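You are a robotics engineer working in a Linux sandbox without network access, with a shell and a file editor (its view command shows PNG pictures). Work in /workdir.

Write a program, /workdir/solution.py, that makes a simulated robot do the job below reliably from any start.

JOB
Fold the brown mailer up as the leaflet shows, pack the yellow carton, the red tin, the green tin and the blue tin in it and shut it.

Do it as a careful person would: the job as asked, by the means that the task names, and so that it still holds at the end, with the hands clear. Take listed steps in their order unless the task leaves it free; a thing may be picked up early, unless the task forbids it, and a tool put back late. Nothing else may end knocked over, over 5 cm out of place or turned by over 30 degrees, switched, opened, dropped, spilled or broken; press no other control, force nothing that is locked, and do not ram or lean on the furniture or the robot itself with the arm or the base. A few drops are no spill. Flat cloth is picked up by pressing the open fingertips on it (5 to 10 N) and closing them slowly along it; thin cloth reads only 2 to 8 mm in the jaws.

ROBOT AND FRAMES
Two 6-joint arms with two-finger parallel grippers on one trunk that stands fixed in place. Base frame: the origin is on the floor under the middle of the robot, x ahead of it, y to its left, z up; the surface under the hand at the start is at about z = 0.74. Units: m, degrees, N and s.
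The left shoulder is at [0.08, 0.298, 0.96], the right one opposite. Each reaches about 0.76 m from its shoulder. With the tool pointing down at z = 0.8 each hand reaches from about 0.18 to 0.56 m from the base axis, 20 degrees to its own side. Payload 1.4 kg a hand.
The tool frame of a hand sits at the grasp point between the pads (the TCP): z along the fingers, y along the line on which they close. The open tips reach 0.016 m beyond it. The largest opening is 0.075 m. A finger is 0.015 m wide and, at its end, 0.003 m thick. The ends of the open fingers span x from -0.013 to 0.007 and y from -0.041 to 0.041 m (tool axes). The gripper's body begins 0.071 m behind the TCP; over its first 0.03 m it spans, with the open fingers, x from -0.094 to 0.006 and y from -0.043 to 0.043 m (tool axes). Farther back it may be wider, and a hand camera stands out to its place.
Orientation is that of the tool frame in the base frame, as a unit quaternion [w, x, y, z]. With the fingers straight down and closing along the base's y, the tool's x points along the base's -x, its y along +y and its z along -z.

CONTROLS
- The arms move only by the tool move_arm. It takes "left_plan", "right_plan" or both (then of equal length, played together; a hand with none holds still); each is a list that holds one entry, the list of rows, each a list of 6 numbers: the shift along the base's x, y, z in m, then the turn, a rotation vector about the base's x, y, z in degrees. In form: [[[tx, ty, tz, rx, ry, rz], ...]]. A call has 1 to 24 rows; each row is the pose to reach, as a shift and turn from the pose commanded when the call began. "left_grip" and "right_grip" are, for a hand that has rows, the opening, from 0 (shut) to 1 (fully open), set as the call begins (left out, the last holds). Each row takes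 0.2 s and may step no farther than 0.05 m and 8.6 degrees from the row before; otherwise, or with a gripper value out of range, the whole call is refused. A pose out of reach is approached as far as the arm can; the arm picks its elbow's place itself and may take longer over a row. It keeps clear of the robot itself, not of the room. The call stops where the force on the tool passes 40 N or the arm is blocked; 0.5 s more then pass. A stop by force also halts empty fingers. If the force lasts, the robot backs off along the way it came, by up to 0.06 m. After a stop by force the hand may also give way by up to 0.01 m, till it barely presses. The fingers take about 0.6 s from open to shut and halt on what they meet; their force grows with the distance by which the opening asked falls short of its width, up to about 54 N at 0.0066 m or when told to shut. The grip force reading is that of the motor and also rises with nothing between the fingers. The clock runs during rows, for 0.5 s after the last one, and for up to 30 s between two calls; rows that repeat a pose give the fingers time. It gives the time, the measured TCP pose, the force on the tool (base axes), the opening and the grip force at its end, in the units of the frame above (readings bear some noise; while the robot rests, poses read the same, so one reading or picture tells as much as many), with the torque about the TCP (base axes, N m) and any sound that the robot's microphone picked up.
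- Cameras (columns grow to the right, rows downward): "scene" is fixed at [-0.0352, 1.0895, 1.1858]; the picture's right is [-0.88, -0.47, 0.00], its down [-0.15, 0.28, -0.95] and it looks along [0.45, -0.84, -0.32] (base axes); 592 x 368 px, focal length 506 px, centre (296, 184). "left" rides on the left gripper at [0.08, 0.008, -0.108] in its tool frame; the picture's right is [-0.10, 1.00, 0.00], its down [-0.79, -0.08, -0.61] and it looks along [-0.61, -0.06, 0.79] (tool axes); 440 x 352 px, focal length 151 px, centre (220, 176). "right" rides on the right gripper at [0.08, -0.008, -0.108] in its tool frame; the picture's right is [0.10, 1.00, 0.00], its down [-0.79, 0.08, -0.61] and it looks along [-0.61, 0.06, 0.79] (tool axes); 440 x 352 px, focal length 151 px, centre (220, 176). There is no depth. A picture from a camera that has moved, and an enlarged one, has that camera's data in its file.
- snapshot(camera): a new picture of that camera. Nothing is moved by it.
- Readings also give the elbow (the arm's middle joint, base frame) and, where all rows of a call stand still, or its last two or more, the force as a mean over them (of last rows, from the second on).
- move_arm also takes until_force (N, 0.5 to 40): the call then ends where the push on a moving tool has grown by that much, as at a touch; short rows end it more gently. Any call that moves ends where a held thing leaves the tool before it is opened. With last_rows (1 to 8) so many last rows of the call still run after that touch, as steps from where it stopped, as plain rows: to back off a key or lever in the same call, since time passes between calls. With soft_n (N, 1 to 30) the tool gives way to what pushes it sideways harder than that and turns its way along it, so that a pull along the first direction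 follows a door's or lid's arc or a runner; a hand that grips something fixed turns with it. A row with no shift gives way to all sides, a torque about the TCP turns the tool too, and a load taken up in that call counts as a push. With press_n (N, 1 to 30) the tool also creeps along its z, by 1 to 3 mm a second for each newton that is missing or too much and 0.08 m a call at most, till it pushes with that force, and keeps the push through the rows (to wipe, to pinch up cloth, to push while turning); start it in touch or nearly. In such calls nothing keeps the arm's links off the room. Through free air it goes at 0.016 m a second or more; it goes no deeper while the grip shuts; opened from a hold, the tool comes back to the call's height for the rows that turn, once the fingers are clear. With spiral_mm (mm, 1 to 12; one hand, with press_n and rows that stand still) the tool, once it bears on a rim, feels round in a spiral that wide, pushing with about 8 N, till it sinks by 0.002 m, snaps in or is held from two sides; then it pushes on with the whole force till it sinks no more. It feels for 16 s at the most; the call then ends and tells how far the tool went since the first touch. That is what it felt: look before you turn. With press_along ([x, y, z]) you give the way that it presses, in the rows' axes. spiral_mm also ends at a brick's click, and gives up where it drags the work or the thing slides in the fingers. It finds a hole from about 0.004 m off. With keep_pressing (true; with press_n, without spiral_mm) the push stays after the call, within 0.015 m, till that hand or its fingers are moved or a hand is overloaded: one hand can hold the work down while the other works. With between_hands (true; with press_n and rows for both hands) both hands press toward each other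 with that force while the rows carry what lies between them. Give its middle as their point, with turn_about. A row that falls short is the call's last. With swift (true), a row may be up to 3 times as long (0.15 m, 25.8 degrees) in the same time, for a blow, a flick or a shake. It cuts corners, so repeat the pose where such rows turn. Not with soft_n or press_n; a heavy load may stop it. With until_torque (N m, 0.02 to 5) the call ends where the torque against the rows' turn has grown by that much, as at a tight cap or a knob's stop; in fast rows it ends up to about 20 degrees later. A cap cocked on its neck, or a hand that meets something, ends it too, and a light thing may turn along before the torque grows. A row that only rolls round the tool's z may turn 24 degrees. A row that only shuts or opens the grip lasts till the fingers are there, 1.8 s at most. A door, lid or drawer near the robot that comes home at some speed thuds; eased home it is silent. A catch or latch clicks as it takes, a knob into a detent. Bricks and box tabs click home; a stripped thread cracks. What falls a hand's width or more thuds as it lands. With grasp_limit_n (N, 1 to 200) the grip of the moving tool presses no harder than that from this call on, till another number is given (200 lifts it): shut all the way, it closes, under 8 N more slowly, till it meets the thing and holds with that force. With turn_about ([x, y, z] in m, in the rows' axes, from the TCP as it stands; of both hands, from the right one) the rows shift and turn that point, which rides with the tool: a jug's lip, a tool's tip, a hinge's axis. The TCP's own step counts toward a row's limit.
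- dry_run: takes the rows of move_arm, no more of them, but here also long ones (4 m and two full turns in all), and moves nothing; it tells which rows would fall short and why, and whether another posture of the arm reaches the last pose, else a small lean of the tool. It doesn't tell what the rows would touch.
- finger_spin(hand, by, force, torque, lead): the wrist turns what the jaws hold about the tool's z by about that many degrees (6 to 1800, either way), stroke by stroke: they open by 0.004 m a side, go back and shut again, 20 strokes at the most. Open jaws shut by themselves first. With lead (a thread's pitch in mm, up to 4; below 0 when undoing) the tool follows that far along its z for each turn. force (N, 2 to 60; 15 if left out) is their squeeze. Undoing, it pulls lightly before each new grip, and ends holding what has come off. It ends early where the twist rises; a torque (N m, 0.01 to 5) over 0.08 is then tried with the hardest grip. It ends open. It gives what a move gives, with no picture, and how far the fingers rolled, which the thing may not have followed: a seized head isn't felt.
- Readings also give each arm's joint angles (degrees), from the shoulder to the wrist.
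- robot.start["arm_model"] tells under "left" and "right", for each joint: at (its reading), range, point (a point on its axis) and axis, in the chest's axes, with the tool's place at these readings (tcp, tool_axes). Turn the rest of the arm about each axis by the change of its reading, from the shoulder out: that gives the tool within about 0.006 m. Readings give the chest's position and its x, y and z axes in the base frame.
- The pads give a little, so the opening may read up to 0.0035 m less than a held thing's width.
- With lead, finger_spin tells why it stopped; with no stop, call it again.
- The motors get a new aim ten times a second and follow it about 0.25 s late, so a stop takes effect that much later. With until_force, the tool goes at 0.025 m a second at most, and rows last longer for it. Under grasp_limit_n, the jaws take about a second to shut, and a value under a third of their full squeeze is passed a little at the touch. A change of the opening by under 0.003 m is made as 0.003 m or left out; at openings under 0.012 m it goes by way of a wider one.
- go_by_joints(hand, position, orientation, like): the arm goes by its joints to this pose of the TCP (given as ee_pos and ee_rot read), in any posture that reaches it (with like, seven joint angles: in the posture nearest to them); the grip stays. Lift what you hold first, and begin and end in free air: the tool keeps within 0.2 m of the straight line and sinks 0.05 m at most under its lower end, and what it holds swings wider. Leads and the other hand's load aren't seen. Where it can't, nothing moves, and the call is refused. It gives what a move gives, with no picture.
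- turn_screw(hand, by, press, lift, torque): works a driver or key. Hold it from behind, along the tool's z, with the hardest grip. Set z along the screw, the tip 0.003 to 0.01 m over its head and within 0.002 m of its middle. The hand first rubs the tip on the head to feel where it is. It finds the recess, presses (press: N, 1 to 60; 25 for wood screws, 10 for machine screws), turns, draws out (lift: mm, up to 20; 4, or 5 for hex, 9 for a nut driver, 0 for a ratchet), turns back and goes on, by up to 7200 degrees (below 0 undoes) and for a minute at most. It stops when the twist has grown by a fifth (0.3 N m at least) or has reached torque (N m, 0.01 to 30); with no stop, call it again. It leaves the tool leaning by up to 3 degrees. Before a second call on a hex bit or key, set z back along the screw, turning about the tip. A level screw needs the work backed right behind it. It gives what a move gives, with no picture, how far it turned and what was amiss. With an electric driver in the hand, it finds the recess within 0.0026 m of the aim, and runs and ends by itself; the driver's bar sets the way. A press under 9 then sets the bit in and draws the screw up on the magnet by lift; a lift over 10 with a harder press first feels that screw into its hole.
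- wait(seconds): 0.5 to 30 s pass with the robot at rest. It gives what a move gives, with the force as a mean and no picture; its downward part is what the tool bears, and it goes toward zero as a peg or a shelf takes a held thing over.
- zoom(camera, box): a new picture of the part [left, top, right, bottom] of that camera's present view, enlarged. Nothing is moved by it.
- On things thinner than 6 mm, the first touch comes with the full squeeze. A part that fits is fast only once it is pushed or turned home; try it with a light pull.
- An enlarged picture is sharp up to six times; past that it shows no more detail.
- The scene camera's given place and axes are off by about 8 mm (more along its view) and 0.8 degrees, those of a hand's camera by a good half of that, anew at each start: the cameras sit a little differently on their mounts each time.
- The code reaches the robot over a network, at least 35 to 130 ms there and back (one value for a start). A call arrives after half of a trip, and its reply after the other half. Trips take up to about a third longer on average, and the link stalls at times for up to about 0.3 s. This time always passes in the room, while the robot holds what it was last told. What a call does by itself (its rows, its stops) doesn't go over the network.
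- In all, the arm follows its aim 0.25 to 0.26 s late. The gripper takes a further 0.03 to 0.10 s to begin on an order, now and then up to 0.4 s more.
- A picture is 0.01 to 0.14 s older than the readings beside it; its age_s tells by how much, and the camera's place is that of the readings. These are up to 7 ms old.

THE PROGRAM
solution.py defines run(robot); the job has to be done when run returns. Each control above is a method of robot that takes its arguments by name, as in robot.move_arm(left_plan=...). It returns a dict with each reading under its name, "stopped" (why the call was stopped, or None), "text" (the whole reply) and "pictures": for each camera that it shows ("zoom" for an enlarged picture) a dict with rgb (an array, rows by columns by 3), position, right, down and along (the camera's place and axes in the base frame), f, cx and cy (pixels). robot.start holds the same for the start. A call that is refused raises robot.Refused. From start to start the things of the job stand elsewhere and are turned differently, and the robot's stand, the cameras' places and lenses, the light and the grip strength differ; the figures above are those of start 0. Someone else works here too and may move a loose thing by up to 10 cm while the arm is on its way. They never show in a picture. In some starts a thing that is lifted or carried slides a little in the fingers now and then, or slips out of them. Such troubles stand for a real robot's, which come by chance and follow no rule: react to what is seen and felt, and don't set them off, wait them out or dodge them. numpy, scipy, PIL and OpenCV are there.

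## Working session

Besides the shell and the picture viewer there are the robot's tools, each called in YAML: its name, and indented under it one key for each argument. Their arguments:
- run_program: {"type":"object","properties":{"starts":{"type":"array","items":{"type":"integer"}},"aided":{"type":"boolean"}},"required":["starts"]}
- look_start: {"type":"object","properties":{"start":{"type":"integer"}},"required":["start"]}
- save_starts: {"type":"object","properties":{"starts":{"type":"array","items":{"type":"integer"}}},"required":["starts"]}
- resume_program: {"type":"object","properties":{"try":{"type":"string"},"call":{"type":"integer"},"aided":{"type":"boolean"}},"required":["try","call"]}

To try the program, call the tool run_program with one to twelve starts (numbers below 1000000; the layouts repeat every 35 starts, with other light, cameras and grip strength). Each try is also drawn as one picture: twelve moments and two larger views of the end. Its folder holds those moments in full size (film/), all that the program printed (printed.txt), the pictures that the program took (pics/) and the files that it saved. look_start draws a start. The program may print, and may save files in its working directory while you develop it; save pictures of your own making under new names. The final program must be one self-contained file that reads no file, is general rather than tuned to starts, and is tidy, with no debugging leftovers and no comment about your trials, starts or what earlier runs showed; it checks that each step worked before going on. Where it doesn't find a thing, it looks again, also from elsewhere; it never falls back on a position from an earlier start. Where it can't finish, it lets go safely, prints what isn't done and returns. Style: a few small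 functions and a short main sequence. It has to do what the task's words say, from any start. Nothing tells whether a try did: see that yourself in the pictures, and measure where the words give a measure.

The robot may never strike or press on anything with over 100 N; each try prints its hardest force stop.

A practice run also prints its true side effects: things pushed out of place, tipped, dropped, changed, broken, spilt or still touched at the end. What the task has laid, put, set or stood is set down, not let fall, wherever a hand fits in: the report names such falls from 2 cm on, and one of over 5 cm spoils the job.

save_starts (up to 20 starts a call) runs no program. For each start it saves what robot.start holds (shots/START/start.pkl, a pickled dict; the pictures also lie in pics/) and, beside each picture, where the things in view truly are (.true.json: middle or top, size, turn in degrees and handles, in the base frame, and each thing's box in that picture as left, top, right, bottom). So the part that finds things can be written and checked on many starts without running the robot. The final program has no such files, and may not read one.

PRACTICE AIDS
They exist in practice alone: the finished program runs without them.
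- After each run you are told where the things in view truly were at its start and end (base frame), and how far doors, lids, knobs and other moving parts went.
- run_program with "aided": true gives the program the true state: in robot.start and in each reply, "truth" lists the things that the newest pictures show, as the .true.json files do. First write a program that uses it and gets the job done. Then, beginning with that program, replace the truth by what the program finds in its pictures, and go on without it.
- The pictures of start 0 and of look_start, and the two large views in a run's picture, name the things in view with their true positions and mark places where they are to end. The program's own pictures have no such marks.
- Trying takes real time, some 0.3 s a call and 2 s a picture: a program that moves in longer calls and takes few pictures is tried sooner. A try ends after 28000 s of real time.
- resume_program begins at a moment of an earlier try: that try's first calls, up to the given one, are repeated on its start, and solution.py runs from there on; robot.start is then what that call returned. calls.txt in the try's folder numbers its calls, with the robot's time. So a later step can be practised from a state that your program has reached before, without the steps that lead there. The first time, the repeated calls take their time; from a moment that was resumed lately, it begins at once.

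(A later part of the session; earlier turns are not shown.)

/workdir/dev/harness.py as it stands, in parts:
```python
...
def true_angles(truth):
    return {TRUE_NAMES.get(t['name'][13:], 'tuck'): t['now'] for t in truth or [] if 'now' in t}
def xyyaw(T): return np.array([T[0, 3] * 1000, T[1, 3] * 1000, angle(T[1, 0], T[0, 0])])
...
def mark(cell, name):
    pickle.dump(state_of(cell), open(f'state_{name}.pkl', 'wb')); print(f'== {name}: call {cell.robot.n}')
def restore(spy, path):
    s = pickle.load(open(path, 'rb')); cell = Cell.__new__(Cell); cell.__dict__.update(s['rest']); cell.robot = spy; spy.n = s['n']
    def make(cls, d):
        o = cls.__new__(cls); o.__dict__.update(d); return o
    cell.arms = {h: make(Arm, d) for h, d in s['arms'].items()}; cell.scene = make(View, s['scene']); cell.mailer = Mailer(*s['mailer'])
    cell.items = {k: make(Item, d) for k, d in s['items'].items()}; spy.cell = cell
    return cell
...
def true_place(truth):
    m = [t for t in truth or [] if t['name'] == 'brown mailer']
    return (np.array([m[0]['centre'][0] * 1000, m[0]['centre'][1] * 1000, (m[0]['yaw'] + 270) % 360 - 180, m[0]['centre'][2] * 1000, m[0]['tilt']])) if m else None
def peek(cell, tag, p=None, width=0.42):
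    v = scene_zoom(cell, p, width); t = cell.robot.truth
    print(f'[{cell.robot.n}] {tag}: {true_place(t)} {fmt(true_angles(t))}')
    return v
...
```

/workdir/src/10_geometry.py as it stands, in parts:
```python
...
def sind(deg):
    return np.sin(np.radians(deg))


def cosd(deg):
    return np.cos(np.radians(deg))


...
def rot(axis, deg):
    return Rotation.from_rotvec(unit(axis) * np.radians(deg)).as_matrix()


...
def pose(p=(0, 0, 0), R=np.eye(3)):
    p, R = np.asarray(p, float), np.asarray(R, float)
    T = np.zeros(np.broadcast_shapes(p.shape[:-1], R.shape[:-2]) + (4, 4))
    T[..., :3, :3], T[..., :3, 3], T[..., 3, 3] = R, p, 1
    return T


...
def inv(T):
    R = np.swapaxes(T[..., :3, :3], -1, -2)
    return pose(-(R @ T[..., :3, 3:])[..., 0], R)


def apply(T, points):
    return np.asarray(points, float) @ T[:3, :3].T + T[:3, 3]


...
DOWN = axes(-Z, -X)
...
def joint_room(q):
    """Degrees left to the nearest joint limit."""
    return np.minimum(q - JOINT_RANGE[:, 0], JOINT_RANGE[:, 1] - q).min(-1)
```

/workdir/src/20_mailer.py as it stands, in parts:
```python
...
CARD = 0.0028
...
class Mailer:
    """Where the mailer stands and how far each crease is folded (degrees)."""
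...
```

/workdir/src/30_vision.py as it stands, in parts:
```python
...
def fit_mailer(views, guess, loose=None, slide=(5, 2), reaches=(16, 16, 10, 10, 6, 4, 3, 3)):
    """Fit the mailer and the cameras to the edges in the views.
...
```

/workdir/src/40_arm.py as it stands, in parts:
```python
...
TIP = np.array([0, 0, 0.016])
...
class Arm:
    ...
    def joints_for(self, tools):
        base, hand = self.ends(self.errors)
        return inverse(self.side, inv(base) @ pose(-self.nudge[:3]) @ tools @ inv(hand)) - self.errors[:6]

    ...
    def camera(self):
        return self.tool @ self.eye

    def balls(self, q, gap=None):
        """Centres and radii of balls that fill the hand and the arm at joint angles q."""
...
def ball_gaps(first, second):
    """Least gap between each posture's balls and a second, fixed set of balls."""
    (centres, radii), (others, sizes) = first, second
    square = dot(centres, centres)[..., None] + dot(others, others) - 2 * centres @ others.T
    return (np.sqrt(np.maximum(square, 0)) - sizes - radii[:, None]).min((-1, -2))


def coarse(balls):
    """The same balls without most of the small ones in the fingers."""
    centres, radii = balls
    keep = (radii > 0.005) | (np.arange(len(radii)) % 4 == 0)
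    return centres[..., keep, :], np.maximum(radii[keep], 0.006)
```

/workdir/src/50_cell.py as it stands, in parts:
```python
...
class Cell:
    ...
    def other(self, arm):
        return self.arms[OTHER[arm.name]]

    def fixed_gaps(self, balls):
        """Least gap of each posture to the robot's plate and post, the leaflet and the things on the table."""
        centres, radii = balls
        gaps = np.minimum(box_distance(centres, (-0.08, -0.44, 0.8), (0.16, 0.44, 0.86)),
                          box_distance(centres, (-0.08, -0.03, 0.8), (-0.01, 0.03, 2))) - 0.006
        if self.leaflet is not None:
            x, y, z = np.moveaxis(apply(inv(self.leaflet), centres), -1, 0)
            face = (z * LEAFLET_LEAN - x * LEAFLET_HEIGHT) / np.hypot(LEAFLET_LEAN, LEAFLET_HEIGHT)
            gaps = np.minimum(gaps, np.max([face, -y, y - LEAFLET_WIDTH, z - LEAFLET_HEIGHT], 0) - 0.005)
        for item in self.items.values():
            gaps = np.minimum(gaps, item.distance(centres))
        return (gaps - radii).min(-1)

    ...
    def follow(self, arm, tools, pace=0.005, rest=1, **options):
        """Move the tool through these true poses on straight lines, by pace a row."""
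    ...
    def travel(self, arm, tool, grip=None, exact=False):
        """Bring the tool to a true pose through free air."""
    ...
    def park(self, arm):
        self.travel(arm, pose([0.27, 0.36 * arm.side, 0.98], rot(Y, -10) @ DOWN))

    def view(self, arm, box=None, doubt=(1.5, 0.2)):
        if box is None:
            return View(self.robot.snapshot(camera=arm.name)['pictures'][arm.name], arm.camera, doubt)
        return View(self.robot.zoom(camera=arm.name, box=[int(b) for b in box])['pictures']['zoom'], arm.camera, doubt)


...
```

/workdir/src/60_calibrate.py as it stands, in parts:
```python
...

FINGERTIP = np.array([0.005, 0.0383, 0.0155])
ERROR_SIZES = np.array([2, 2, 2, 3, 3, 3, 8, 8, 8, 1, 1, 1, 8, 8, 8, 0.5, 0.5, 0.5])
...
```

```bash
cd /workdir && cat dev/harness.py dev/e1.py dev/mk.sh dev/lib.py dev/sheet.py
```

```text
import pickle, time, traceback, os
np.set_printoptions(precision=1, suppress=True, linewidth=200)
LOG = []
TRUE_NAMES = {'front wall': 'front', 'back wall': 'back', 'lid': 'lid'}
for _s in SIDE:
    TRUE_NAMES.update({_s + ' front ear': _s + ' front ear', _s + ' back ear': _s + ' back ear', _s + ' lid wing': _s + ' wing',
                       _s + ' outer wall': _s + ' outer', _s + ' wall top': _s + ' top', _s + ' inner wall': _s + ' inner'})
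def short(n): return ''.join(w[0] for w in n.split()).upper() if ' ' in n else n
def true_angles(truth):
    return {TRUE_NAMES.get(t['name'][13:], 'tuck'): t['now'] for t in truth or [] if 'now' in t}
def xyyaw(T): return np.array([T[0, 3] * 1000, T[1, 3] * 1000, angle(T[1, 0], T[0, 0])])
def fmt(a, least=1.5): return ' '.join(f'{short(k)}={v:.0f}' for k, v in a.items() if abs(v) > least)
class Spy:
    def __init__(self, robot):
        self._r, self.start, self.Refused, self.n, self.cell, self.truth = robot, robot.start, robot.Refused, 0, None, None
    def __getattr__(self, name):
        def call(**kw):
            r = getattr(self._r, name)(**kw); self.n += 1
            if r.get('pictures'): self.truth = r.get('truth')
            c = self.cell
            for line in r['text'].split('\n'):
                if any(w in line for w in ('click', 'thud', 'crack', 'sound', 'heard')): print('   SOUND', self.n, line)
            e = dict(n=self.n, name=name, kw=kw, r=dict(r))
            if c is not None and r.get('pictures') and c.mailer is not None:
                e['tools'] = {h: a.tool for h, a in c.arms.items()}; e['cams'] = {h: a.camera for h, a in c.arms.items()}; e['cams']['scene'] = c.scene.camera
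                e['mailer'] = (c.mailer.place, dict(c.mailer.angles)); e['q'] = {h: a.q for h, a in c.arms.items()}
            LOG.append(e)
            return r
        return call
def state_of(cell):
    return dict(arms={h: dict(a.__dict__) for h, a in cell.arms.items()}, n=cell.robot.n, mailer=(cell.mailer.place, cell.mailer.angles),
                scene=dict(cell.scene.__dict__), items={k: dict(v.__dict__) for k, v in cell.items.items()},
                rest={k: v for k, v in cell.__dict__.items() if k not in ('robot', 'arms', 'scene', 'mailer', 'items', 'sightings')})
def mark(cell, name):
    pickle.dump(state_of(cell), open(f'state_{name}.pkl', 'wb')); print(f'== {name}: call {cell.robot.n}')
def restore(spy, path):
    s = pickle.load(open(path, 'rb')); cell = Cell.__new__(Cell); cell.__dict__.update(s['rest']); cell.robot = spy; spy.n = s['n']
    def make(cls, d):
        o = cls.__new__(cls); o.__dict__.update(d); return o
    cell.arms = {h: make(Arm, d) for h, d in s['arms'].items()}; cell.scene = make(View, s['scene']); cell.mailer = Mailer(*s['mailer'])
    cell.items = {k: make(Item, d) for k, d in s['items'].items()}; spy.cell = cell
    return cell
def scene_zoom(cell, p=None, width=0.42):
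    s = cell.scene; p = cell.mailer.place[:3, 3] + [0, 0, 0.04] if p is None else p
    u, v = s.project(p); w = s.f * width / apply(inv(s.camera), p)[2] / 2; h = w * 368 / 592
    u = np.clip(u, w, 592 - w); v = np.clip(v, h, 368 - h)
    return View(cell.robot.zoom(camera='scene', box=[int(u - w), int(v - h), int(u + w), int(v + h)])['pictures']['zoom'], s.camera, (0.3, 0.03))
def true_place(truth):
    m = [t for t in truth or [] if t['name'] == 'brown mailer']
    return (np.array([m[0]['centre'][0] * 1000, m[0]['centre'][1] * 1000, (m[0]['yaw'] + 270) % 360 - 180, m[0]['centre'][2] * 1000, m[0]['tilt']])) if m else None
def peek(cell, tag, p=None, width=0.42):
    v = scene_zoom(cell, p, width); t = cell.robot.truth
    print(f'[{cell.robot.n}] {tag}: {true_place(t)} {fmt(true_angles(t))}')
    return v
def run(robot):
    spy = Spy(robot)
    try:
        experiment(spy)
    except Exception:
        traceback.print_exc(limit=-4); print(traceback.format_exc(limit=-4))
    finally:
        pickle.dump(LOG, open('log.pkl', 'wb'))
def experiment(spy):
    cell = spy.cell = Cell(spy)
    cell.mailer = find_blank([View(spy.start['pictures'][c]) for c in ('left', 'right', 'scene')])[0]
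    t=time.time()
    calibrate(cell)
    print(time.time()-t, xyyaw(cell.mailer.place), true_place(spy.start['truth']))
    mark(cell,'cal')
    M=cell.mailer.place
    for arm in list(cell.arms.values())[::-1]:
        cell.park(cell.other(arm))
        for R in (DOWN, rot(Y,-30)@DOWN, rot(Y,20)@DOWN, rot(X,-30*arm.side)@DOWN):
            p=apply(M,[-0.0,0.06*arm.side,CARD])
            T=pose(p-R@TIP,R)
            cell.travel(arm,pose([0,0,0.03])@T,0,exact=True)
            v=cell.view(arm,doubt=(3,0.3)); F=fit_mailer([v],cell.mailer,slide=(.01,.01),reaches=(8,6,4,3,3))
            d=(v.camera@inv(arm.eye)-arm.tool)[:3,3]*1000
            why=cell.follow(arm,[pose([0,0,-0.012])@T],until_force=5,pace=0.003)
            v=cell.view(arm,doubt=(3,0.3)); F=fit_mailer([v],cell.mailer,slide=(.01,.01),reaches=(8,6,4,3,3)); T1=v.camera@inv(arm.eye)
            print(arm.name,'look',d,'tip model',(apply(arm.tool,TIP)-p)*1000,'seen',(apply(T1,TIP)-p)*1000,F.agree,arm.force,why and why[:20])
            cell.follow(arm,[pose([0,0,0.03])@T],pace=0.02)
#!/bin/bash
cd /workdir; cat src/[1-8]*.py dev/harness.py dev/${1:-e1}.py > solution.py; python3 -m py_compile solution.py
import glob,pickle,json,sys,os
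for f in sorted(glob.glob('/workdir/src/*.py')): exec(open(f).read())
from PIL import Image
np.set_printoptions(precision=2,suppress=True,linewidth=200)
def rundir(run):
    return sorted(glob.glob('/workdir/runs/*'))[-1] if run=='last' else glob.glob('/workdir/runs/'+run+'*')[0]
def load(run='last'):
    return pickle.load(open(rundir(run)+'/log.pkl','rb'))
def shot(s):
    d=pickle.load(open(f'/workdir/shots/{s}/start.pkl','rb')); T={}
    for c in ('scene','left','right'):
        for t in json.load(open(f'/workdir/shots/{s}/pics/000_{c}.true.json'))['things']: T[t['name']]=t
    return d,T
def xyyaw(T): return np.array([T[0,3]*1000,T[1,3]*1000,angle(T[1,0],T[0,0])])
import sys,glob,os
from PIL import Image,ImageDraw
def sheet(files,cols=3,w=592,out='/tmp/a.png'):
    ims=[Image.open(f).convert('RGB') for f in files]
    ims=[i.resize((w,int(i.height*w/i.width)),Image.LANCZOS) for i in ims]
    rows=[ims[i:i+cols] for i in range(0,len(ims),cols)]
    W=Image.new('RGB',(w*cols,sum(max(i.height for i in r) for r in rows)))
    y=0;k=0;d=ImageDraw.Draw(W)
    for r in rows:
        for j,i in enumerate(r):
            W.paste(i,(j*w,y)); d.text((j*w+3,y+3),os.path.basename(files[k])[:-4],fill=(255,255,0)); k+=1
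        y+=max(i.height for i in r)
    W.save(out); print(W.size,len(files))
if __name__=='__main__':
    run=sorted(glob.glob('/workdir/runs/*'))[-1] if sys.argv[1]=='last' else glob.glob('/workdir/runs/'+sys.argv[1]+'*')[0]
    fs=[f for f in sorted(glob.glob(run+'/pics/*.png'),key=lambda f:int(os.path.basename(f).split('_')[0])) if not os.path.basename(f).startswith('000')]
    sl=eval('slice('+sys.argv[2].replace(':',',')+')') if len(sys.argv)>2 else slice(None)
    sheet(fs[sl],int(sys.argv[3]) if len(sys.argv)>3 else 3,int(sys.argv[4]) if len(sys.argv)>4 else 592)
```

```bash
cd /workdir && ls start0/pics runs/008_start14 runs/008_start14/film && cat runs/008_start14/printed.txt | head -40; nproc; free -g
```

```text
runs/008_start14:
calls.txt
film
film.png
log.pkl
pics
printed.txt
solution.py
state_cal.pkl

runs/008_start14/film:
00_0s.png
01_12s.png
02_30s.png
03_48s.png
04_62s.png
05_75s.png
06_92s.png
07_105s.png
08_122s.png
09_137s.png
10_156s.png
11_166s.png

start0/pics:
000_left.json
000_left.png
000_right.json
000_right.png
000_scene.json
000_scene.png
left True 9 0.43303739238684114 [-0.  -0.3  0.5 -0.1  0.1 -2.1 -0.  -0.  -0.7  0.4 -0.   0.  -3.5 -0.5  3.9 -0.  -0.   0.1] [-6.5 -1.4  7.8]
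right True 18 0.4694892882331961 [-0.5  0.3  0.8  1.1 -0.8  1.3  1.3  0.4  0.5 -0.7 -0.7 -0.1 -5.7 -2.3  5.6 -0.1 -0.1  0. ] [-8.5 -2.1  8.6]
54.056429862976074 [368.   42.8  -2.6] [372.  43.  -2. 741.   0.]
== cal: call 45
right look [ 0.3 -0.  -0.5] tip model [-0.8  0.8 25.8] seen [ 0.1  0.3 25.3] 164 [-0.5 -2.3 -1.7] stopped in row 3 (ri
right look [ 1.1 -0.3 -0.6] tip model [ 0.3  0.9 28.6] seen [ 0.9  0.3 27.8] 177 [ 3.3  2.2 -1.9] stopped in row 3 (ri
right look [ 1.2 -0.7 -2.2] tip model [-1.1 -1.  28. ] seen [ 0.7 -1.4 26.8] 192 [-6.8 -4.5  1.7] stopped in row 2 (ri
right look [ 0.4 -0.2 -1.1] tip model [ 0.2 -0.3  6.6] seen [ 0.7 -0.3  5.6] 143 [ 2.6  1.3 -0.4] stopped in row 11 (r
left look [ 0.3  0.6 -0.2] tip model [-1.5 -1.4 25.6] seen [-0.7 -0.2 25.5] 158 [ 3.3 -1.4 -0.7] stopped in row 3 (le
left look [ 0.1 -0.1  0.4] tip model [ 1.4 -0.4  3.9] seen [ 2.3 -1.   4. ] 147 [-1.8  0.8  2.9] stopped in row 11 (l
left look [ 1.  -0.7 -0.8] tip model [-0.9  0.9 26.8] seen [-0.   0.5 25.6] 196 [ 2.  -1.2 -0.8] stopped in row 3 (le
left look [-0.2 -0.7 -0.1] tip model [ 0.3  1.3 10.6] seen [ 0.4  0.7 10.3] 146 [ 3.7 -0.1 -3.1] stopped in row 8 (le
2
               total        used        free      shared  buff/cache   available
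Mem:               3           0           3           0           0           3
Swap:              0           0           0
```

View /workdir/start0/pics/000_scene.png

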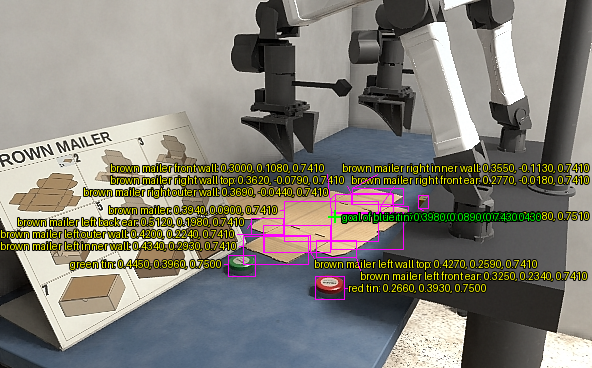

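```bash
cd /workdir && cat > dev/e2.py <<'EOF'
def experiment(spy):
    cell = restore(spy,'/workdir/runs/008_start14/state_cal.pkl')
    M=cell.mailer.place
    for arm in list(cell.arms.values())[::-1]:
        cell.park(cell.other(arm))
        for nm,R in (('down',DOWN), ('Y-35',rot(Y,-35)@DOWN), ('Y20',rot(Y,20)@DOWN), ('X-35',rot(X,-35*arm.side)@DOWN), ('X20',rot(X,20*arm.side)@DOWN)):
            p=apply(M,[-0.0,0.06*arm.side,CARD])
            T=pose(p-R@TIP,R)
            cell.travel(arm,pose([0,0,0.015])@T,0,exact=True)
            out=[]
            for d in (0.008,0.004,0,-0.003,-0.006,-0.010):
                why=cell.follow(arm,[pose([0,0,d])@T],pace=0.002,rest=2)
                out.append(f'{(apply(arm.tool,TIP)-p)[2]*1000:.1f}/{arm.force[2]:.1f}')
            v=cell.view(arm,doubt=(3,0.3)); F=fit_mailer([v],cell.mailer,slide=(.01,.01),reaches=(8,6,4,3,3)); T1=v.camera@inv(arm.eye)
            print(arm.name,nm,' '.join(out),'tip model',(apply(arm.tool,TIP)-p)*1000,'seen',(apply(T1,TIP)-p)*1000,F.agree,arm.force,why and why[:20])
            cell.follow(arm,[pose([0,0,0.03])@T],pace=0.02)
    peek(cell,'end')
    print([ (t['name'],t.get('now')) for t in spy.truth])
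EOF
dev/mk.sh e2
```

```text
(no output)
```

resume_program:
  try: "008_start14"
  call: 45
  aided: true

```text
start 14: the program ran to its end; ended at 277 s after 120 calls; force stops 3, the hardest at 40 N; side effects: none; picture: runs/009_start14/film.png
truly, at the start (base frame, m): brown mailer middle [0.372, 0.043, 0.741], turned -92.0 degrees; yellow carton middle [0.529, -0.175, 0.751], turned -54.0 degrees; brown mailer inside top [0.376, 0.043, 0.743], turned -92.0 degrees; red tin middle [0.313, 0.359, 0.75], turned 120.0 degrees; green tin middle [0.526, 0.245, 0.75], turned -123.0 degrees; blue tin middle [0.27, -0.25, 0.75], turned -76.0 degrees; brown mailer right front ear middle [0.272, -0.082, 0.741], turned to -0.0 degrees (shut 90.0, open 0.0); brown mailer right outer wall middle [0.367, -0.093, 0.741], turned to 0.0 degrees (shut 90.0, open 0.0); brown mailer front wall middle [0.276, 0.047, 0.741], turned to 0.0 degrees (shut 90.0, open 0.0); brown mailer right wall top middle [0.365, -0.129, 0.741], turned to 0.0 degrees (shut 90.0, open 0.0); brown mailer right inner wall middle [0.364, -0.164, 0.741], turned to 0.0 degrees (shut 90.0, open 0.0); brown mailer left front ear middle [0.282, 0.175, 0.741], turned to -0.0 degrees (shut 90.0, open 0.0); brown mailer left outer wall middle [0.378, 0.179, 0.741], turned to 0.0 degrees (shut 90.0, open 0.0); brown mailer left wall top middle [0.379, 0.215, 0.741], turned to 0.0 degrees (shut 90.0, open 0.0); brown mailer right back ear middle [0.462, -0.089, 0.741], turned to 0.0 degrees (shut 90.0, open 0.0); brown mailer left inner wall middle [0.381, 0.25, 0.741], turned to 0.0 degrees (shut 90.0, open 0.0)
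truly, at the end (base frame, m): brown mailer middle [0.384, 0.042, 0.741], turned -92.0 degrees; yellow carton middle [0.529, -0.175, 0.751], turned -54.0 degrees; brown mailer inside top [0.388, 0.041, 0.743], turned -92.0 degrees; red tin middle [0.313, 0.359, 0.75], turned 120.0 degrees; green tin middle [0.526, 0.245, 0.75], turned -123.0 degrees; blue tin middle [0.27, -0.25, 0.75], turned -76.0 degrees; brown mailer left outer wall middle [0.389, 0.177, 0.742], turned to 0.0 degrees (shut 90.0, open 0.0); brown mailer front wall middle [0.288, 0.045, 0.742], turned to 0.1 degrees (shut 90.0, open 0.0); brown mailer left front ear middle [0.294, 0.174, 0.742], turned to 0.1 degrees (shut 90.0, open 0.0); brown mailer left wall top middle [0.391, 0.213, 0.742], turned to 0.0 degrees (shut 90.0, open 0.0); brown mailer back wall middle [0.481, 0.038, 0.742], turned to 0.0 degrees (shut 90.0, open 0.0); brown mailer left back ear middle [0.484, 0.167, 0.742], turned to 0.0 degrees (shut 90.0, open 0.0); brown mailer left inner wall middle [0.392, 0.249, 0.742], turned to -0.0 degrees (shut 90.0, open 0.0); brown mailer right outer wall middle [0.379, -0.094, 0.742], turned to 0.0 degrees (shut 90.0, open 0.0); brown mailer right front ear middle [0.284, -0.083, 0.742], turned to 0.0 degrees (shut 90.0, open 0.0); brown mailer lid middle [0.576, 0.034, 0.742], turned to -0.0 degrees (shut 90.0, open 0.0)
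truly, parts that move: brown mailer right front ear turns from 90 (shut) to 0 (open) degrees: -0 at the start, -0 to -0 on the way, 0 at the end; brown mailer right outer wall turns from 90 (shut) to 0 (open) degrees: 0 at the start, 0 to 0 on the way, 0 at the end; brown mailer front wall turns from 90 (shut) to 0 (open) degrees: 0 at the start, 0 to 0.1 on the way, 0.1 at the end; brown mailer right wall top turns from 90 (shut) to 0 (open) degrees: 0 at the start, 0 to 0 on the way, -0 at the end; brown mailer right inner wall turns from 90 (shut) to 0 (open) degrees: 0 at the start, 0 to 0 on the way, -0 at the end; brown mailer left front ear turns from 90 (shut) to 0 (open) degrees: -0 at the start, -0 to 0.1 on the way, 0.1 at the end; brown mailer left outer wall turns from 90 (shut) to 0 (open) degrees: 0 at the start, 0 to 0.2 on the way, 0 at the end; brown mailer left wall top turns from 90 (shut) to 0 (open) degrees: 0 at the start, 0 to 0 on the way, 0 at the end
right down 10.7/2.0 6.8/2.0 3.3/1.6 2.6/6.9 2.1/10.6 1.3/15.7 tip model [-0.7  0.2  1.3] seen [0.4 0.7 3.1] 135 [-3.3 -3.4 15.7] None
right Y-35 7.5/2.8 4.8/5.4 3.9/12.3 3.0/19.8 2.5/23.7 4.9/3.2 tip model [5.4 1.1 4.9] seen [1.9 2.5 4.6] 161 [-0.2 -0.4  3.2] stopped in row 2 (ri
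right Y20 9.0/1.2 7.3/3.1 6.6/6.4 6.1/9.2 5.7/12.4 4.7/16.6 tip model [-2.6  0.5  4.7] seen [-4.2 -1.4  6.1] 181 [-0.1 -3.3 16.6] None
right X-35 11.7/1.9 7.1/2.4 4.1/5.3 3.7/7.3 3.2/9.1 2.2/11.7 tip model [-1.9  4.9  2.2] seen [-3.3 -1.7  3.5] 137 [-2.5 -4.9 11.7] None
right X20 9.6/0.9 6.2/1.1 4.4/3.7 3.9/6.3 3.2/11.6 2.2/15.9 tip model [-1.6 -1.   2.2] seen [-3.9 -5.2  4. ] 150 [ 0.6  1.1 15.9] None
left down 8.0/1.2 3.2/1.4 2.2/5.8 1.4/12.0 0.9/16.1 0.4/21.5 tip model [-0.7 -0.9  0.4] seen [-3.2 -7.3  2.6] 137 [ 2.5 -1.6 21.5] None
left Y-35 8.4/2.2 4.0/5.3 3.2/12.4 2.4/19.8 4.0/2.5 4.1/5.3 tip model [13.  -3.9  4.1] seen [ 9.  -4.6  2. ] 120 [-2.2  0.7  5.3] stopped in row 10 (l
left Y20 8.1/1.6 6.7/4.5 5.8/9.6 5.5/11.7 5.0/15.9 4.0/19.6 tip model [-3.2 -0.2  4. ] seen [-14.6  -3.6   6. ] 202 [ 5.6  0.6 19.6] None
left X-35 9.6/1.2 5.5/2.0 3.1/5.4 2.9/6.2 2.3/10.5 1.3/12.3 tip model [-2.1 -4.4  1.3] seen [-11.8  -2.7   3.1] 133 [-2.4  4.4 12.3] None
left X20 10.1/1.7 6.1/1.6 3.7/4.6 3.0/8.5 2.4/12.3 1.8/15.9 tip model [-0.7  1.2  1.8] seen [-11.6   0.6   3.7] 127 [ 0.7 -2.4 15.9] None
[165] end: [384.  42.  -2. 741.   0.] 
[('brown mailer', None), ('yellow carton', None), ('brown mailer inside', None), ('red tin', None), ('green tin', None), ('blue tin', None), ('brown mailer left outer wall', 0.0), ('brown mailer front wall', 0.1), ('brown mailer left front ear', 0.1), ('brown mailer left wall top', 0.0), ('brown mailer back wall', 0.0), ('brown mailer left back ear', 0.0), ('brown mailer left inner wall', -0.0), ('brown mailer right outer wall', 0.0), ('brown mailer right front ear', 0.0), ('brown mailer lid', -0.0)]
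```

```bash
cd /workdir && sed -i 's/FINGERTIP = np.array(\[0.005, 0.0383, 0.0155\])/FINGERTIP = np.array([0.005, 0.0394, 0.0155])/' src/60_calibrate.py && cat >> dev/harness.py <<'EOF'
def pick(cell, arm, paths, gap=0):
    """paths: dict name -> list of tool poses; choose by room."""
    best=None
    other=cell.other(arm)
    for k,p in paths.items():
        q=arm.joints_for(np.array(p)); b=arm.balls(q,gap)
        s=min(joint_room(q).min()/400, cell.fixed_gaps(b).min(), ball_gaps(coarse(b),coarse(other.balls(other.q))).min(),0.04)
        if best is None or s>best[0]+1e-4: best=(s,k,p)
    print('   pick',arm.name,best[1],f'{best[0]*1000:.0f}')
    return best[2]
def at(p,R,tip=TIP): return pose(np.asarray(p)-R@tip,R)
def up(T,d): return pose([0,0,d])@T
def patched(spy):
    cell = restore(spy,'/workdir/runs/008_start14/state_cal.pkl')
    for a in cell.arms.values(): a.eye=pose([0.0026,0,-0.0029])@a.eye
    return cell
EOF
cat > dev/e2.py <<'EOF'
def experiment(spy):
    cell = patched(spy)
    L,Rr=cell.arms['left'],cell.arms['right']
    M=cell.mailer.place; RM=M[:3,:3]
    cell.park(Rr)
    T=at(apply(M,[0.02,0.07,CARD+0.001]),RM@rot(X,-30)@DOWN)
    cell.travel(L,up(T,0.02),0,exact=True)
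    cell.follow(L,[up(T,-0.005)],pace=0.005,rest=2); print(L.force)
    def path(R):
        out=[]
        for a,r in [(0,0.0646+0.003+0.008),(0,0.0646-0.001),(5,0.0636),(10,0.0636),(15,0.0636),(20,0.0636)]:
            out.append(at(apply(M,[-0.064-r*cosd(a),-0.03,r*sind(a)+0.0005]),R))
        return out
    P=pick(cell,Rr,{(s,t):path(RM@rot(X,t)@rot(Y,-12)@rot(Z,s)@DOWN) for s in (90,-90) for t in (0,)})
    cell.travel(Rr,up(P[0],0.02),0,exact=True)
    cell.follow(Rr,[up(P[0],-0.001)],rest=2); print(Rr.force,(Rr.tool-P[0])[:3,3]*1000)
    c=apply(M,[-0.1,-0.03,0.02])
    peek(cell,'down',c,0.25)
    for T in P[1:]:
        cell.follow(Rr,[T],pace=0.002,rest=2); print(Rr.force,(Rr.tool-T)[:3,3]*1000)
        peek(cell,'lift',c,0.25)
    mark(cell,'a')
EOF
dev/mk.sh e2
```

```text
(no output)
```

resume_program:
  try: "008_start14"
  call: 45
  aided: true

```text
start 14: the program ran to its end; ended at 124 s after 21 calls; force stops 0; side effects: mailer is still touched; picture: runs/010_start14/film.png
truly, at the start (base frame, m): brown mailer middle [0.372, 0.043, 0.741], turned -92.0 degrees; yellow carton middle [0.529, -0.175, 0.751], turned -54.0 degrees; brown mailer inside top [0.376, 0.043, 0.743], turned -92.0 degrees; red tin middle [0.313, 0.359, 0.75], turned 120.0 degrees; green tin middle [0.526, 0.245, 0.75], turned -123.0 degrees; blue tin middle [0.27, -0.25, 0.75], turned -76.0 degrees; brown mailer right front ear middle [0.272, -0.082, 0.741], turned to -0.0 degrees (shut 90.0, open 0.0); brown mailer right outer wall middle [0.367, -0.093, 0.741], turned to 0.0 degrees (shut 90.0, open 0.0); brown mailer front wall middle [0.276, 0.047, 0.741], turned to 0.0 degrees (shut 90.0, open 0.0); brown mailer right wall top middle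 [0.365, -0.129, 0.741], turned to 0.0 degrees (shut 90.0, open 0.0); brown mailer right inner wall middle [0.364, -0.164, 0.741], turned to 0.0 degrees (shut 90.0, open 0.0); brown mailer left front ear middle [0.282, 0.175, 0.741], turned to -0.0 degrees (shut 90.0, open 0.0); brown mailer left outer wall middle [0.378, 0.179, 0.741], turned to 0.0 degrees (shut 90.0, open 0.0); brown mailer left wall top middle [0.379, 0.215, 0.741], turned to 0.0 degrees (shut 90.0, open 0.0); brown mailer right back ear middle [0.462, -0.089, 0.741], turned to 0.0 degrees (shut 90.0, open 0.0); brown mailer left inner wall middle [0.381, 0.25, 0.741], turned to 0.0 degrees (shut 90.0, open 0.0)
truly, at the end (base frame, m): brown mailer middle [0.372, 0.042, 0.741], turned -92.0 degrees; yellow carton middle [0.529, -0.175, 0.751], turned -54.0 degrees; brown mailer inside top [0.376, 0.042, 0.743], turned -92.0 degrees; red tin middle [0.313, 0.359, 0.75], turned 120.0 degrees; green tin middle [0.526, 0.245, 0.75], turned -123.0 degrees; blue tin middle [0.27, -0.25, 0.75], turned -76.0 degrees; brown mailer front wall middle [0.276, 0.046, 0.742], turned to 0.0 degrees (shut 90.0, open 0.0); brown mailer left outer wall middle [0.378, 0.178, 0.741], turned to 0.0 degrees (shut 90.0, open 0.0); brown mailer left back ear middle [0.472, 0.167, 0.741], turned to 0.0 degrees (shut 90.0, open 0.0); brown mailer left wall top middle [0.379, 0.214, 0.742], turned to -0.0 degrees (shut 90.0, open 0.0); brown mailer back wall middle [0.469, 0.038, 0.741], turned to 0.0 degrees (shut 90.0, open 0.0); brown mailer right front ear middle [0.272, -0.083, 0.742], turned to -0.0 degrees (shut 90.0, open 0.0); brown mailer left front ear middle [0.282, 0.174, 0.741], turned to 0.0 degrees (shut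 90.0, open 0.0); brown mailer left inner wall middle [0.38, 0.249, 0.742], turned to -0.0 degrees (shut 90.0, open 0.0); brown mailer right outer wall middle [0.367, -0.094, 0.742], turned to 0.0 degrees (shut 90.0, open 0.0); brown mailer left lid wing middle [0.569, 0.151, 0.741], turned to 0.0 degrees (shut 90.0, open 0.0)
truly, parts that move: brown mailer right front ear turns from 90 (shut) to 0 (open) degrees: -0 at the start, -0 to -0 on the way, -0 at the end; brown mailer right outer wall turns from 90 (shut) to 0 (open) degrees: 0 at the start, 0 to 0 on the way, 0 at the end; brown mailer front wall turns from 90 (shut) to 0 (open) degrees: 0 at the start, 0 to 0 on the way, 0 at the end; brown mailer right wall top turns from 90 (shut) to 0 (open) degrees: 0 at the start, 0 to 0 on the way, 0 at the end; brown mailer right inner wall turns from 90 (shut) to 0 (open) degrees: 0 at the start, 0 to 0 on the way, 0 at the end; brown mailer left front ear turns from 90 (shut) to 0 (open) degrees: -0 at the start, -0 to -0 on the way, 0 at the end; brown mailer left outer wall turns from 90 (shut) to 0 (open) degrees: 0 at the start, 0 to 0 on the way, 0 at the end; brown mailer left wall top turns from 90 (shut) to 0 (open) degrees: 0 at the start, 0 to 0 on the way, -0 at the end
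[-4.   1.4  7.4]
   pick right (90, 0) 3
on the way: right hand out of reach, approached as far as the arm can: row 19 (row 19: the arm would meet the robot's body; short by 0.012 m and 2.0 degrees)
[ 0.5  3.  -2.5] [ 0.1  0.3 19.5]
[56] down: [372.  42.  -2. 741.   0.] 
[-1.7 -1.5  2.6] [-1.2 -0.5  2.9]
[58] lift: [372.  42.  -2. 741.   0.] 
[ 1.5  3.8 -1.2] [-0.8  0.4 -0.8]
[60] lift: [372.  42.  -2. 741.   0.] 
[ 0.2 -0.4 -2.3] [ 0.4 -0.2 -0.7]
[62] lift: [372.  42.  -2. 741.   0.] 
[ 1.3  2.6 -2.5] [ 0.6  0.2 -0.7]
[64] lift: [372.  42.  -2. 741.   0.] 
[ 0.2  2.1 -2.8] [-0.3 -0.3 -0.8]
[66] lift: [372.  42.  -2. 741.   0.] 
== a: call 66
```

```bash
cd /workdir && sed -i 's/box_distance(centres, (-0.08, -0.03, 0.8), (-0.01, 0.03, 2))) - 0.006/box_distance(centres, (-0.08, -0.03, 0.8), (-0.01, 0.03, 2))) - 0.02/' src/50_cell.py && sed -i 's/rot(Y,-12)/rot(Y,-2)/' dev/e2.py && dev/mk.sh e2
```

```text
(no output)
```

resume_program:
  try: "008_start14"
  call: 45
  aided: true

```text
start 14: the program ran to its end; ended at 125 s after 22 calls; force stops 0; side effects: mailer is still touched; picture: runs/011_start14/film.png
truly, at the start (base frame, m): brown mailer middle [0.372, 0.043, 0.741], turned -92.0 degrees; yellow carton middle [0.529, -0.175, 0.751], turned -54.0 degrees; brown mailer inside top [0.376, 0.043, 0.743], turned -92.0 degrees; red tin middle [0.313, 0.359, 0.75], turned 120.0 degrees; green tin middle [0.526, 0.245, 0.75], turned -123.0 degrees; blue tin middle [0.27, -0.25, 0.75], turned -76.0 degrees; brown mailer right front ear middle [0.272, -0.082, 0.741], turned to -0.0 degrees (shut 90.0, open 0.0); brown mailer right outer wall middle [0.367, -0.093, 0.741], turned to 0.0 degrees (shut 90.0, open 0.0); brown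 mailer front wall middle [0.276, 0.047, 0.741], turned to 0.0 degrees (shut 90.0, open 0.0); brown mailer right wall top middle [0.365, -0.129, 0.741], turned to 0.0 degrees (shut 90.0, open 0.0); brown mailer right inner wall middle [0.364, -0.164, 0.741], turned to 0.0 degrees (shut 90.0, open 0.0); brown mailer left front ear middle [0.282, 0.175, 0.741], turned to -0.0 degrees (shut 90.0, open 0.0); brown mailer left outer wall middle [0.378, 0.179, 0.741], turned to 0.0 degrees (shut 90.0, open 0.0); brown mailer left wall top middle [0.379, 0.215, 0.741], turned to 0.0 degrees (shut 90.0, open 0.0); brown mailer right back ear middle [0.462, -0.089, 0.741], turned to 0.0 degrees (shut 90.0, open 0.0); brown mailer left inner wall middle [0.381, 0.25, 0.741], turned to 0.0 degrees (shut 90.0, open 0.0)
truly, at the end (base frame, m): brown mailer middle [0.373, 0.042, 0.741], turned -92.0 degrees; yellow carton middle [0.529, -0.175, 0.751], turned -54.0 degrees; brown mailer inside top [0.377, 0.042, 0.743], turned -92.0 degrees; red tin middle [0.313, 0.359, 0.75], turned 120.0 degrees; green tin middle [0.526, 0.245, 0.75], turned -123.0 degrees; blue tin middle [0.27, -0.25, 0.75], turned -76.0 degrees; brown mailer front wall middle [0.277, 0.045, 0.742], turned to 0.0 degrees (shut 90.0, open 0.0); brown mailer left outer wall middle [0.377, 0.178, 0.741], turned to 0.0 degrees (shut 90.0, open 0.0); brown mailer left back ear middle [0.472, 0.167, 0.741], turned to 0.0 degrees (shut 90.0, open 0.0); brown mailer left wall top middle [0.379, 0.213, 0.742], turned to -0.0 degrees (shut 90.0, open 0.0); brown mailer back wall middle [0.469, 0.038, 0.741], turned to 0.0 degrees (shut 90.0, open 0.0); brown mailer right front ear middle [0.273, -0.084, 0.742],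 turned to -0.0 degrees (shut 90.0, open 0.0); brown mailer left front ear middle [0.282, 0.173, 0.742], turned to 0.0 degrees (shut 90.0, open 0.0); brown mailer left inner wall middle [0.38, 0.249, 0.742], turned to -0.0 degrees (shut 90.0, open 0.0); brown mailer right outer wall middle [0.368, -0.094, 0.741], turned to 0.0 degrees (shut 90.0, open 0.0); brown mailer left lid wing middle [0.569, 0.152, 0.741], turned to 0.0 degrees (shut 90.0, open 0.0)
truly, parts that move: brown mailer right front ear turns from 90 (shut) to 0 (open) degrees: -0 at the start, -0 to -0 on the way, -0 at the end; brown mailer right outer wall turns from 90 (shut) to 0 (open) degrees: 0 at the start, 0 to 0 on the way, 0 at the end; brown mailer front wall turns from 90 (shut) to 0 (open) degrees: 0 at the start, 0 to 0 on the way, 0 at the end; brown mailer right wall top turns from 90 (shut) to 0 (open) degrees: 0 at the start, 0 to 0 on the way, 0 at the end; brown mailer right inner wall turns from 90 (shut) to 0 (open) degrees: 0 at the start, 0 to 0 on the way, 0 at the end; brown mailer left front ear turns from 90 (shut) to 0 (open) degrees: -0 at the start, -0 to -0 on the way, 0 at the end; brown mailer left outer wall turns from 90 (shut) to 0 (open) degrees: 0 at the start, 0 to 0 on the way, 0 at the end; brown mailer left wall top turns from 90 (shut) to 0 (open) degrees: 0 at the start, 0 to 0 on the way, -0 at the end
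[-4.   1.4  7.4]
   pick right (90, 0) 4
on the way: right hand out of reach, approached as far as the arm can: row 19 (row 19: the arm would meet the robot's body; short by 0.005 m and 1.0 degrees)
[-1.8 -1.9  3.1] [-0.2 -0.6  0.5]
[57] down: [372.  42.  -2. 741.   0.] 
[-2.7 -3.2  0.3] [-1.1  0.3  2. ]
[59] lift: [373.  42.  -2. 741.   0.] 
[-1.5  0.6 -2.1] [ 0.1  1.1 -0.2]
[61] lift: [373.  42.  -2. 741.   0.] 
[ 0.9  2.7 -1.5] [-0.5  0.3 -1.2]
[63] lift: [373.  42.  -2. 741.   0.] 
[ 0.3  1.2 -3. ] [-1.   0.4 -0.6]
[65] lift: [373.  42.  -2. 741.   0.] 
[ 0.2  2.5 -1.6] [-1.   1.1 -1.7]
[67] lift: [373.  42.  -2. 741.   0.] 
== a: call 67
```

```bash
cd /workdir && python3 dev/sheet.py last 0:6 3 592
```

```text
(1776, 841) 6
```

View /tmp/a.png

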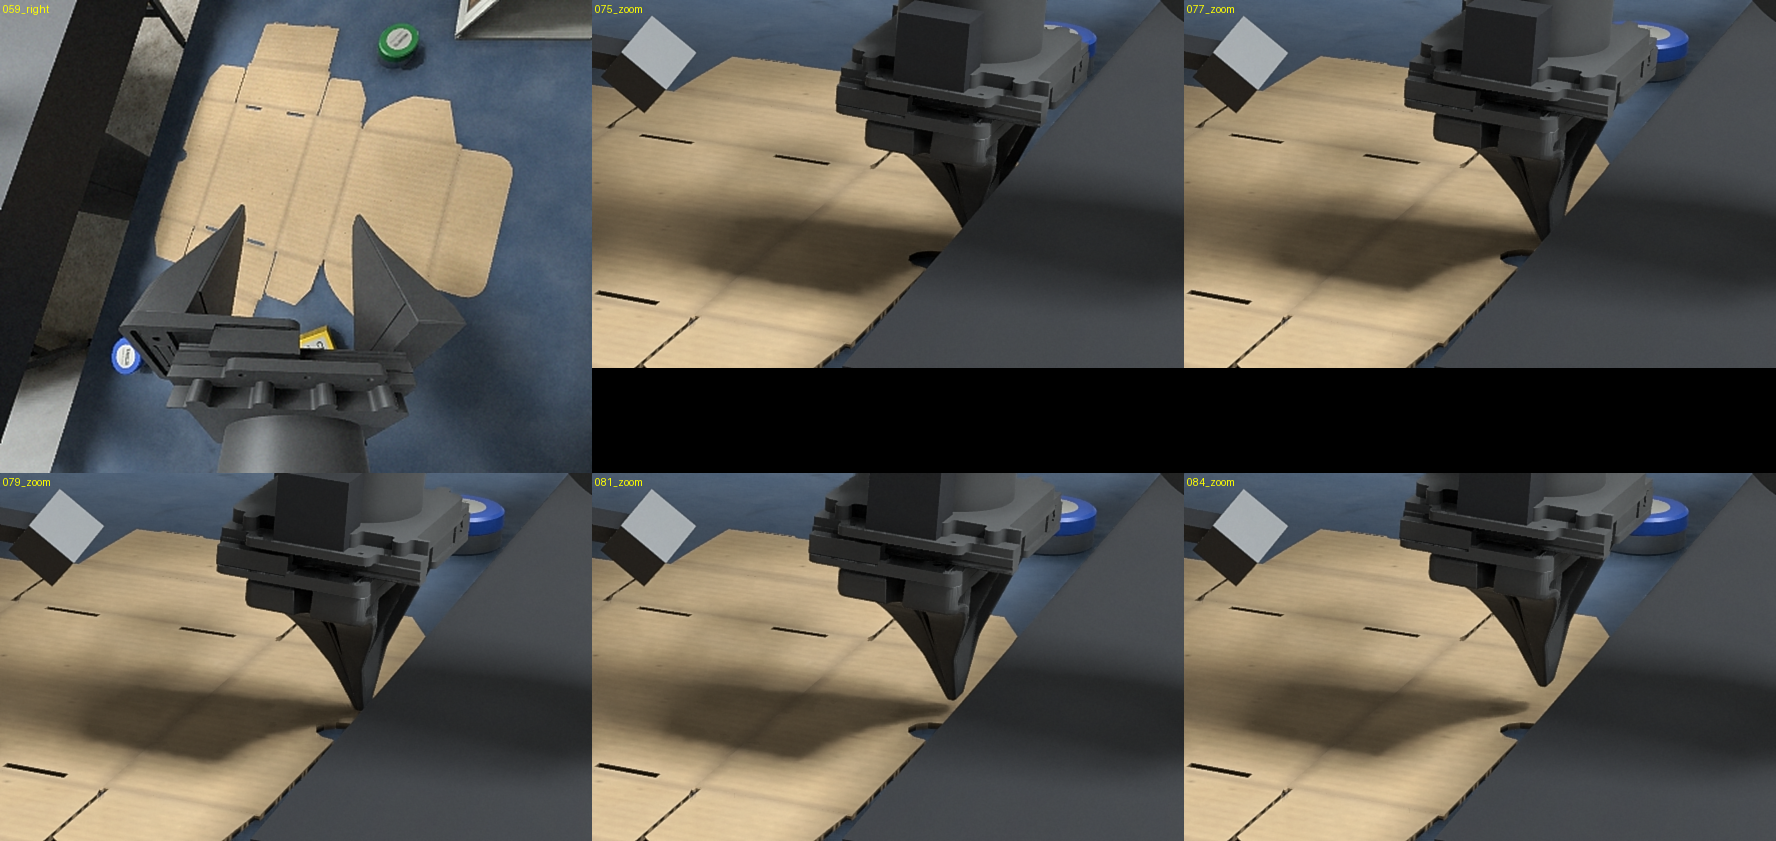

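```bash
cd /workdir && cat >> dev/harness.py <<'EOF'
def true_mailer(cell):
    p=true_place(cell.robot.truth)
    return p
EOF
cat > dev/e2.py <<'EOF'
def experiment(spy):
    cell = patched(spy)
    L,Rr=cell.arms['left'],cell.arms['right']
    M=cell.mailer.place; RM=M[:3,:3]
    cell.park(Rr)
    T=at(apply(M,[0.02,0.0,CARD+0.001]),RM@rot(X,-30)@DOWN)
    cell.travel(L,up(T,0.02),0,exact=True)
    cell.follow(L,[up(T,-0.004)],pace=0.005,rest=2); print(L.force)
    T=pose([0.035,-0.03,0])@T
    cell.follow(L,[up(T,-0.004)],pace=0.005,rest=2); print(L.force)
    cell.follow(L,[up(T,0.12)],pace=0.02)
    cell.mailer=Mailer(pose([0.035,-0.03,0])@M)
    v=cell.view(L); cell.mailer=fit_mailer([v],cell.mailer,slide=(10,5)); print(xyyaw(cell.mailer.place),cell.mailer.agree,true_place(spy.truth))
    M=cell.mailer.place; RM=M[:3,:3]
    T=at(apply(M,[0.02,0.07,CARD+0.001]),RM@rot(X,-30)@DOWN)
    cell.travel(L,up(T,0.02),0,exact=True)
    cell.follow(L,[up(T,-0.006)],pace=0.005,rest=2); print(L.force)
    mark(cell,'held')
    for tilt,inter in ((-2,0.003),(-2,0.006),(-15,0.003),(-15,0.006)):
        R=RM@rot(Y,tilt)@rot(Z,90)@DOWN
        r0=0.0646+0.003
        def P(a,r,z=0): return at(apply(M,[-0.064-r*cosd(a),-0.03,r*sind(a)+z]),R)
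        cell.travel(Rr,P(0,r0+0.008,0.02),0,exact=True)
        for nm,T in [('down',P(0,r0+0.008,-0.002)),('in',P(0,r0-inter,-0.002))]+[(a,P(a,r0-inter)) for a in (4,8,15)]:
            why=cell.follow(Rr,[T],pace=0.002,rest=2); print(nm,Rr.force,(apply(inv(M)@Rr.tool,TIP)*1000),why)
        peek(cell,'lift',apply(M,[-0.1,-0.03,0.02]),0.25)
        if true_angles(spy.truth).get('front',0)>5: break
    mark(cell,'a')
EOF
dev/mk.sh e2
```

```text
(no output)
```

resume_program:
  try: "008_start14"
  call: 45
  aided: true

```text
start 14: the program ran to its end; ended at 177 s after 46 calls; force stops 0; side effects: mailer is still touched; picture: runs/012_start14/film.png
truly, at the start (base frame, m): brown mailer middle [0.372, 0.043, 0.741], turned -92.0 degrees; yellow carton middle [0.529, -0.175, 0.751], turned -54.0 degrees; brown mailer inside top [0.376, 0.043, 0.743], turned -92.0 degrees; red tin middle [0.313, 0.359, 0.75], turned 120.0 degrees; green tin middle [0.526, 0.245, 0.75], turned -123.0 degrees; blue tin middle [0.27, -0.25, 0.75], turned -76.0 degrees; brown mailer right front ear middle [0.272, -0.082, 0.741], turned to -0.0 degrees (shut 90.0, open 0.0); brown mailer right outer wall middle [0.367, -0.093, 0.741], turned to 0.0 degrees (shut 90.0, open 0.0); brown mailer front wall middle [0.276, 0.047, 0.741], turned to 0.0 degrees (shut 90.0, open 0.0); brown mailer right wall top middle [0.365, -0.129, 0.741], turned to 0.0 degrees (shut 90.0, open 0.0); brown mailer right inner wall middle [0.364, -0.164, 0.741], turned to 0.0 degrees (shut 90.0, open 0.0); brown mailer left front ear middle [0.282, 0.175, 0.741], turned to -0.0 degrees (shut 90.0, open 0.0); brown mailer left outer wall middle [0.378, 0.179, 0.741], turned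 to 0.0 degrees (shut 90.0, open 0.0); brown mailer left wall top middle [0.379, 0.215, 0.741], turned to 0.0 degrees (shut 90.0, open 0.0); brown mailer right back ear middle [0.462, -0.089, 0.741], turned to 0.0 degrees (shut 90.0, open 0.0); brown mailer left inner wall middle [0.381, 0.25, 0.741], turned to 0.0 degrees (shut 90.0, open 0.0)
truly, at the end (base frame, m): brown mailer middle [0.395, 0.014, 0.741], turned -91.0 degrees; yellow carton middle [0.529, -0.175, 0.751], turned -54.0 degrees; brown mailer inside top [0.399, 0.014, 0.743], turned -91.0 degrees; red tin middle [0.313, 0.359, 0.75], turned 120.0 degrees; green tin middle [0.526, 0.245, 0.75], turned -123.0 degrees; blue tin middle [0.27, -0.25, 0.75], turned -76.0 degrees; brown mailer front wall middle [0.298, 0.016, 0.742], turned to 1.3 degrees (shut 90.0, open 0.0); brown mailer left outer wall middle [0.397, 0.15, 0.741], turned to 0.0 degrees (shut 90.0, open 0.0); brown mailer left back ear middle [0.492, 0.142, 0.741], turned to 0.0 degrees (shut 90.0, open 0.0); brown mailer left wall top middle [0.397, 0.186, 0.742], turned to -0.0 degrees (shut 90.0, open 0.0); brown mailer back wall middle [0.491, 0.013, 0.741], turned to 0.0 degrees (shut 90.0, open 0.0); brown mailer right front ear middle [0.298, -0.113, 0.742], turned to -0.0 degrees (shut 90.0, open 0.0); brown mailer left front ear middle [0.301, 0.144, 0.742], turned to -0.0 degrees (shut 90.0, open 0.0); brown mailer left inner wall middle [0.398, 0.221, 0.742], turned to -0.0 degrees (shut 90.0, open 0.0); brown mailer right outer wall middle [0.393, -0.122, 0.742], turned to 0.0 degrees (shut 90.0, open 0.0); brown mailer left lid wing middle [0.589, 0.128, 0.742], turned to 0.0 degrees (shut 90.0, open 0.0)
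truly, parts that move: brown mailer right front ear turns from 90 (shut) to 0 (open) degrees: -0 at the start, -0 to -0 on the way, -0 at the end; brown mailer right outer wall turns from 90 (shut) to 0 (open) degrees: 0 at the start, 0 to 0 on the way, 0 at the end; brown mailer front wall turns from 90 (shut) to 0 (open) degrees: 0 at the start, 0 to 1.4 on the way, 1.3 at the end; brown mailer right wall top turns from 90 (shut) to 0 (open) degrees: 0 at the start, 0 to 0 on the way, -0 at the end; brown mailer right inner wall turns from 90 (shut) to 0 (open) degrees: 0 at the start, 0 to 0 on the way, 0 at the end; brown mailer left front ear turns from 90 (shut) to 0 (open) degrees: -0 at the start, -0 to -0 on the way, -0 at the end; brown mailer left outer wall turns from 90 (shut) to 0 (open) degrees: 0 at the start, 0 to 0 on the way, 0 at the end; brown mailer left wall top turns from 90 (shut) to 0 (open) degrees: 0 at the start, 0 to 0 on the way, -0 at the end
[-0.5  2.1  6.3]
[-3.   1.3  3.4]
[390.   15.4  -1.9] 171 [394.  17.  -1. 741.   0.]
[-1.7  3.8  7.7]
== held: call 59
down [-1.3 -3.2  8. ] [-139.1  -29.1    0. ] None
in [-5.4  1.4  8.6] [-137.8  -30.2   -0.2] None
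4 [ 2.6  3.7 -2.2] [-130.2  -30.8    1.9] None
8 [-0.8 -0.1 -2. ] [-129.6  -31.4    4.9] None
15 [ 1.6  4.4 -1.5] [-126.4  -28.5   13.5] None
[67] lift: [394.  16.  -1. 741.   0.] 
down [-2.1 -4.   3.8] [-140.6  -31.2    0.3] None
in [-4.5 -3.3  3.7] [-131.1  -31.1    0.3] None
4 [-0.4  1.8 -2.8] [-129.2  -32.4    3.1] None
8 [ 1.   1.5 -2.4] [-126.8  -31.     8.7] None
15 [ 0.1 -0.5 -2.3] [-124.3  -30.8   15.1] None
[75] lift: [395.  15.  -1. 741.   0.] 
down [-2.3  2.4 10.4] [-138.5  -29.5    0.3] None
in [-8.   2.3 14. ] [-137.3  -30.5   -0.1] None
4 [ 0.1  1.8 -0.6] [-129.5  -31.1    2.9] None
8 [ 0.   0.6 -3.3] [-128.4  -29.5    6.1] None
15 [ 0.3  3.  -2.2] [-126.9  -28.9   13.5] None
[83] lift: [394.  15.  -1. 741.   0.] 
down [-0.6  0.5  4. ] [-139.7  -31.7    1.1] None
in [-5.9 -2.9  7.2] [-131.9  -32.9    0.5] None
4 [ 0.2  3.6 -2.6] [-128.7  -32.7    4.3] None
8 [ 0.3  0.3 -2.4] [-126.2  -31.1    8.4] None
15 [-0.9  0.7 -2.8] [-124.6  -30.2   15.3] None
[91] lift: [395.  14.  -1. 741.   0.] 
== a: call 91
```

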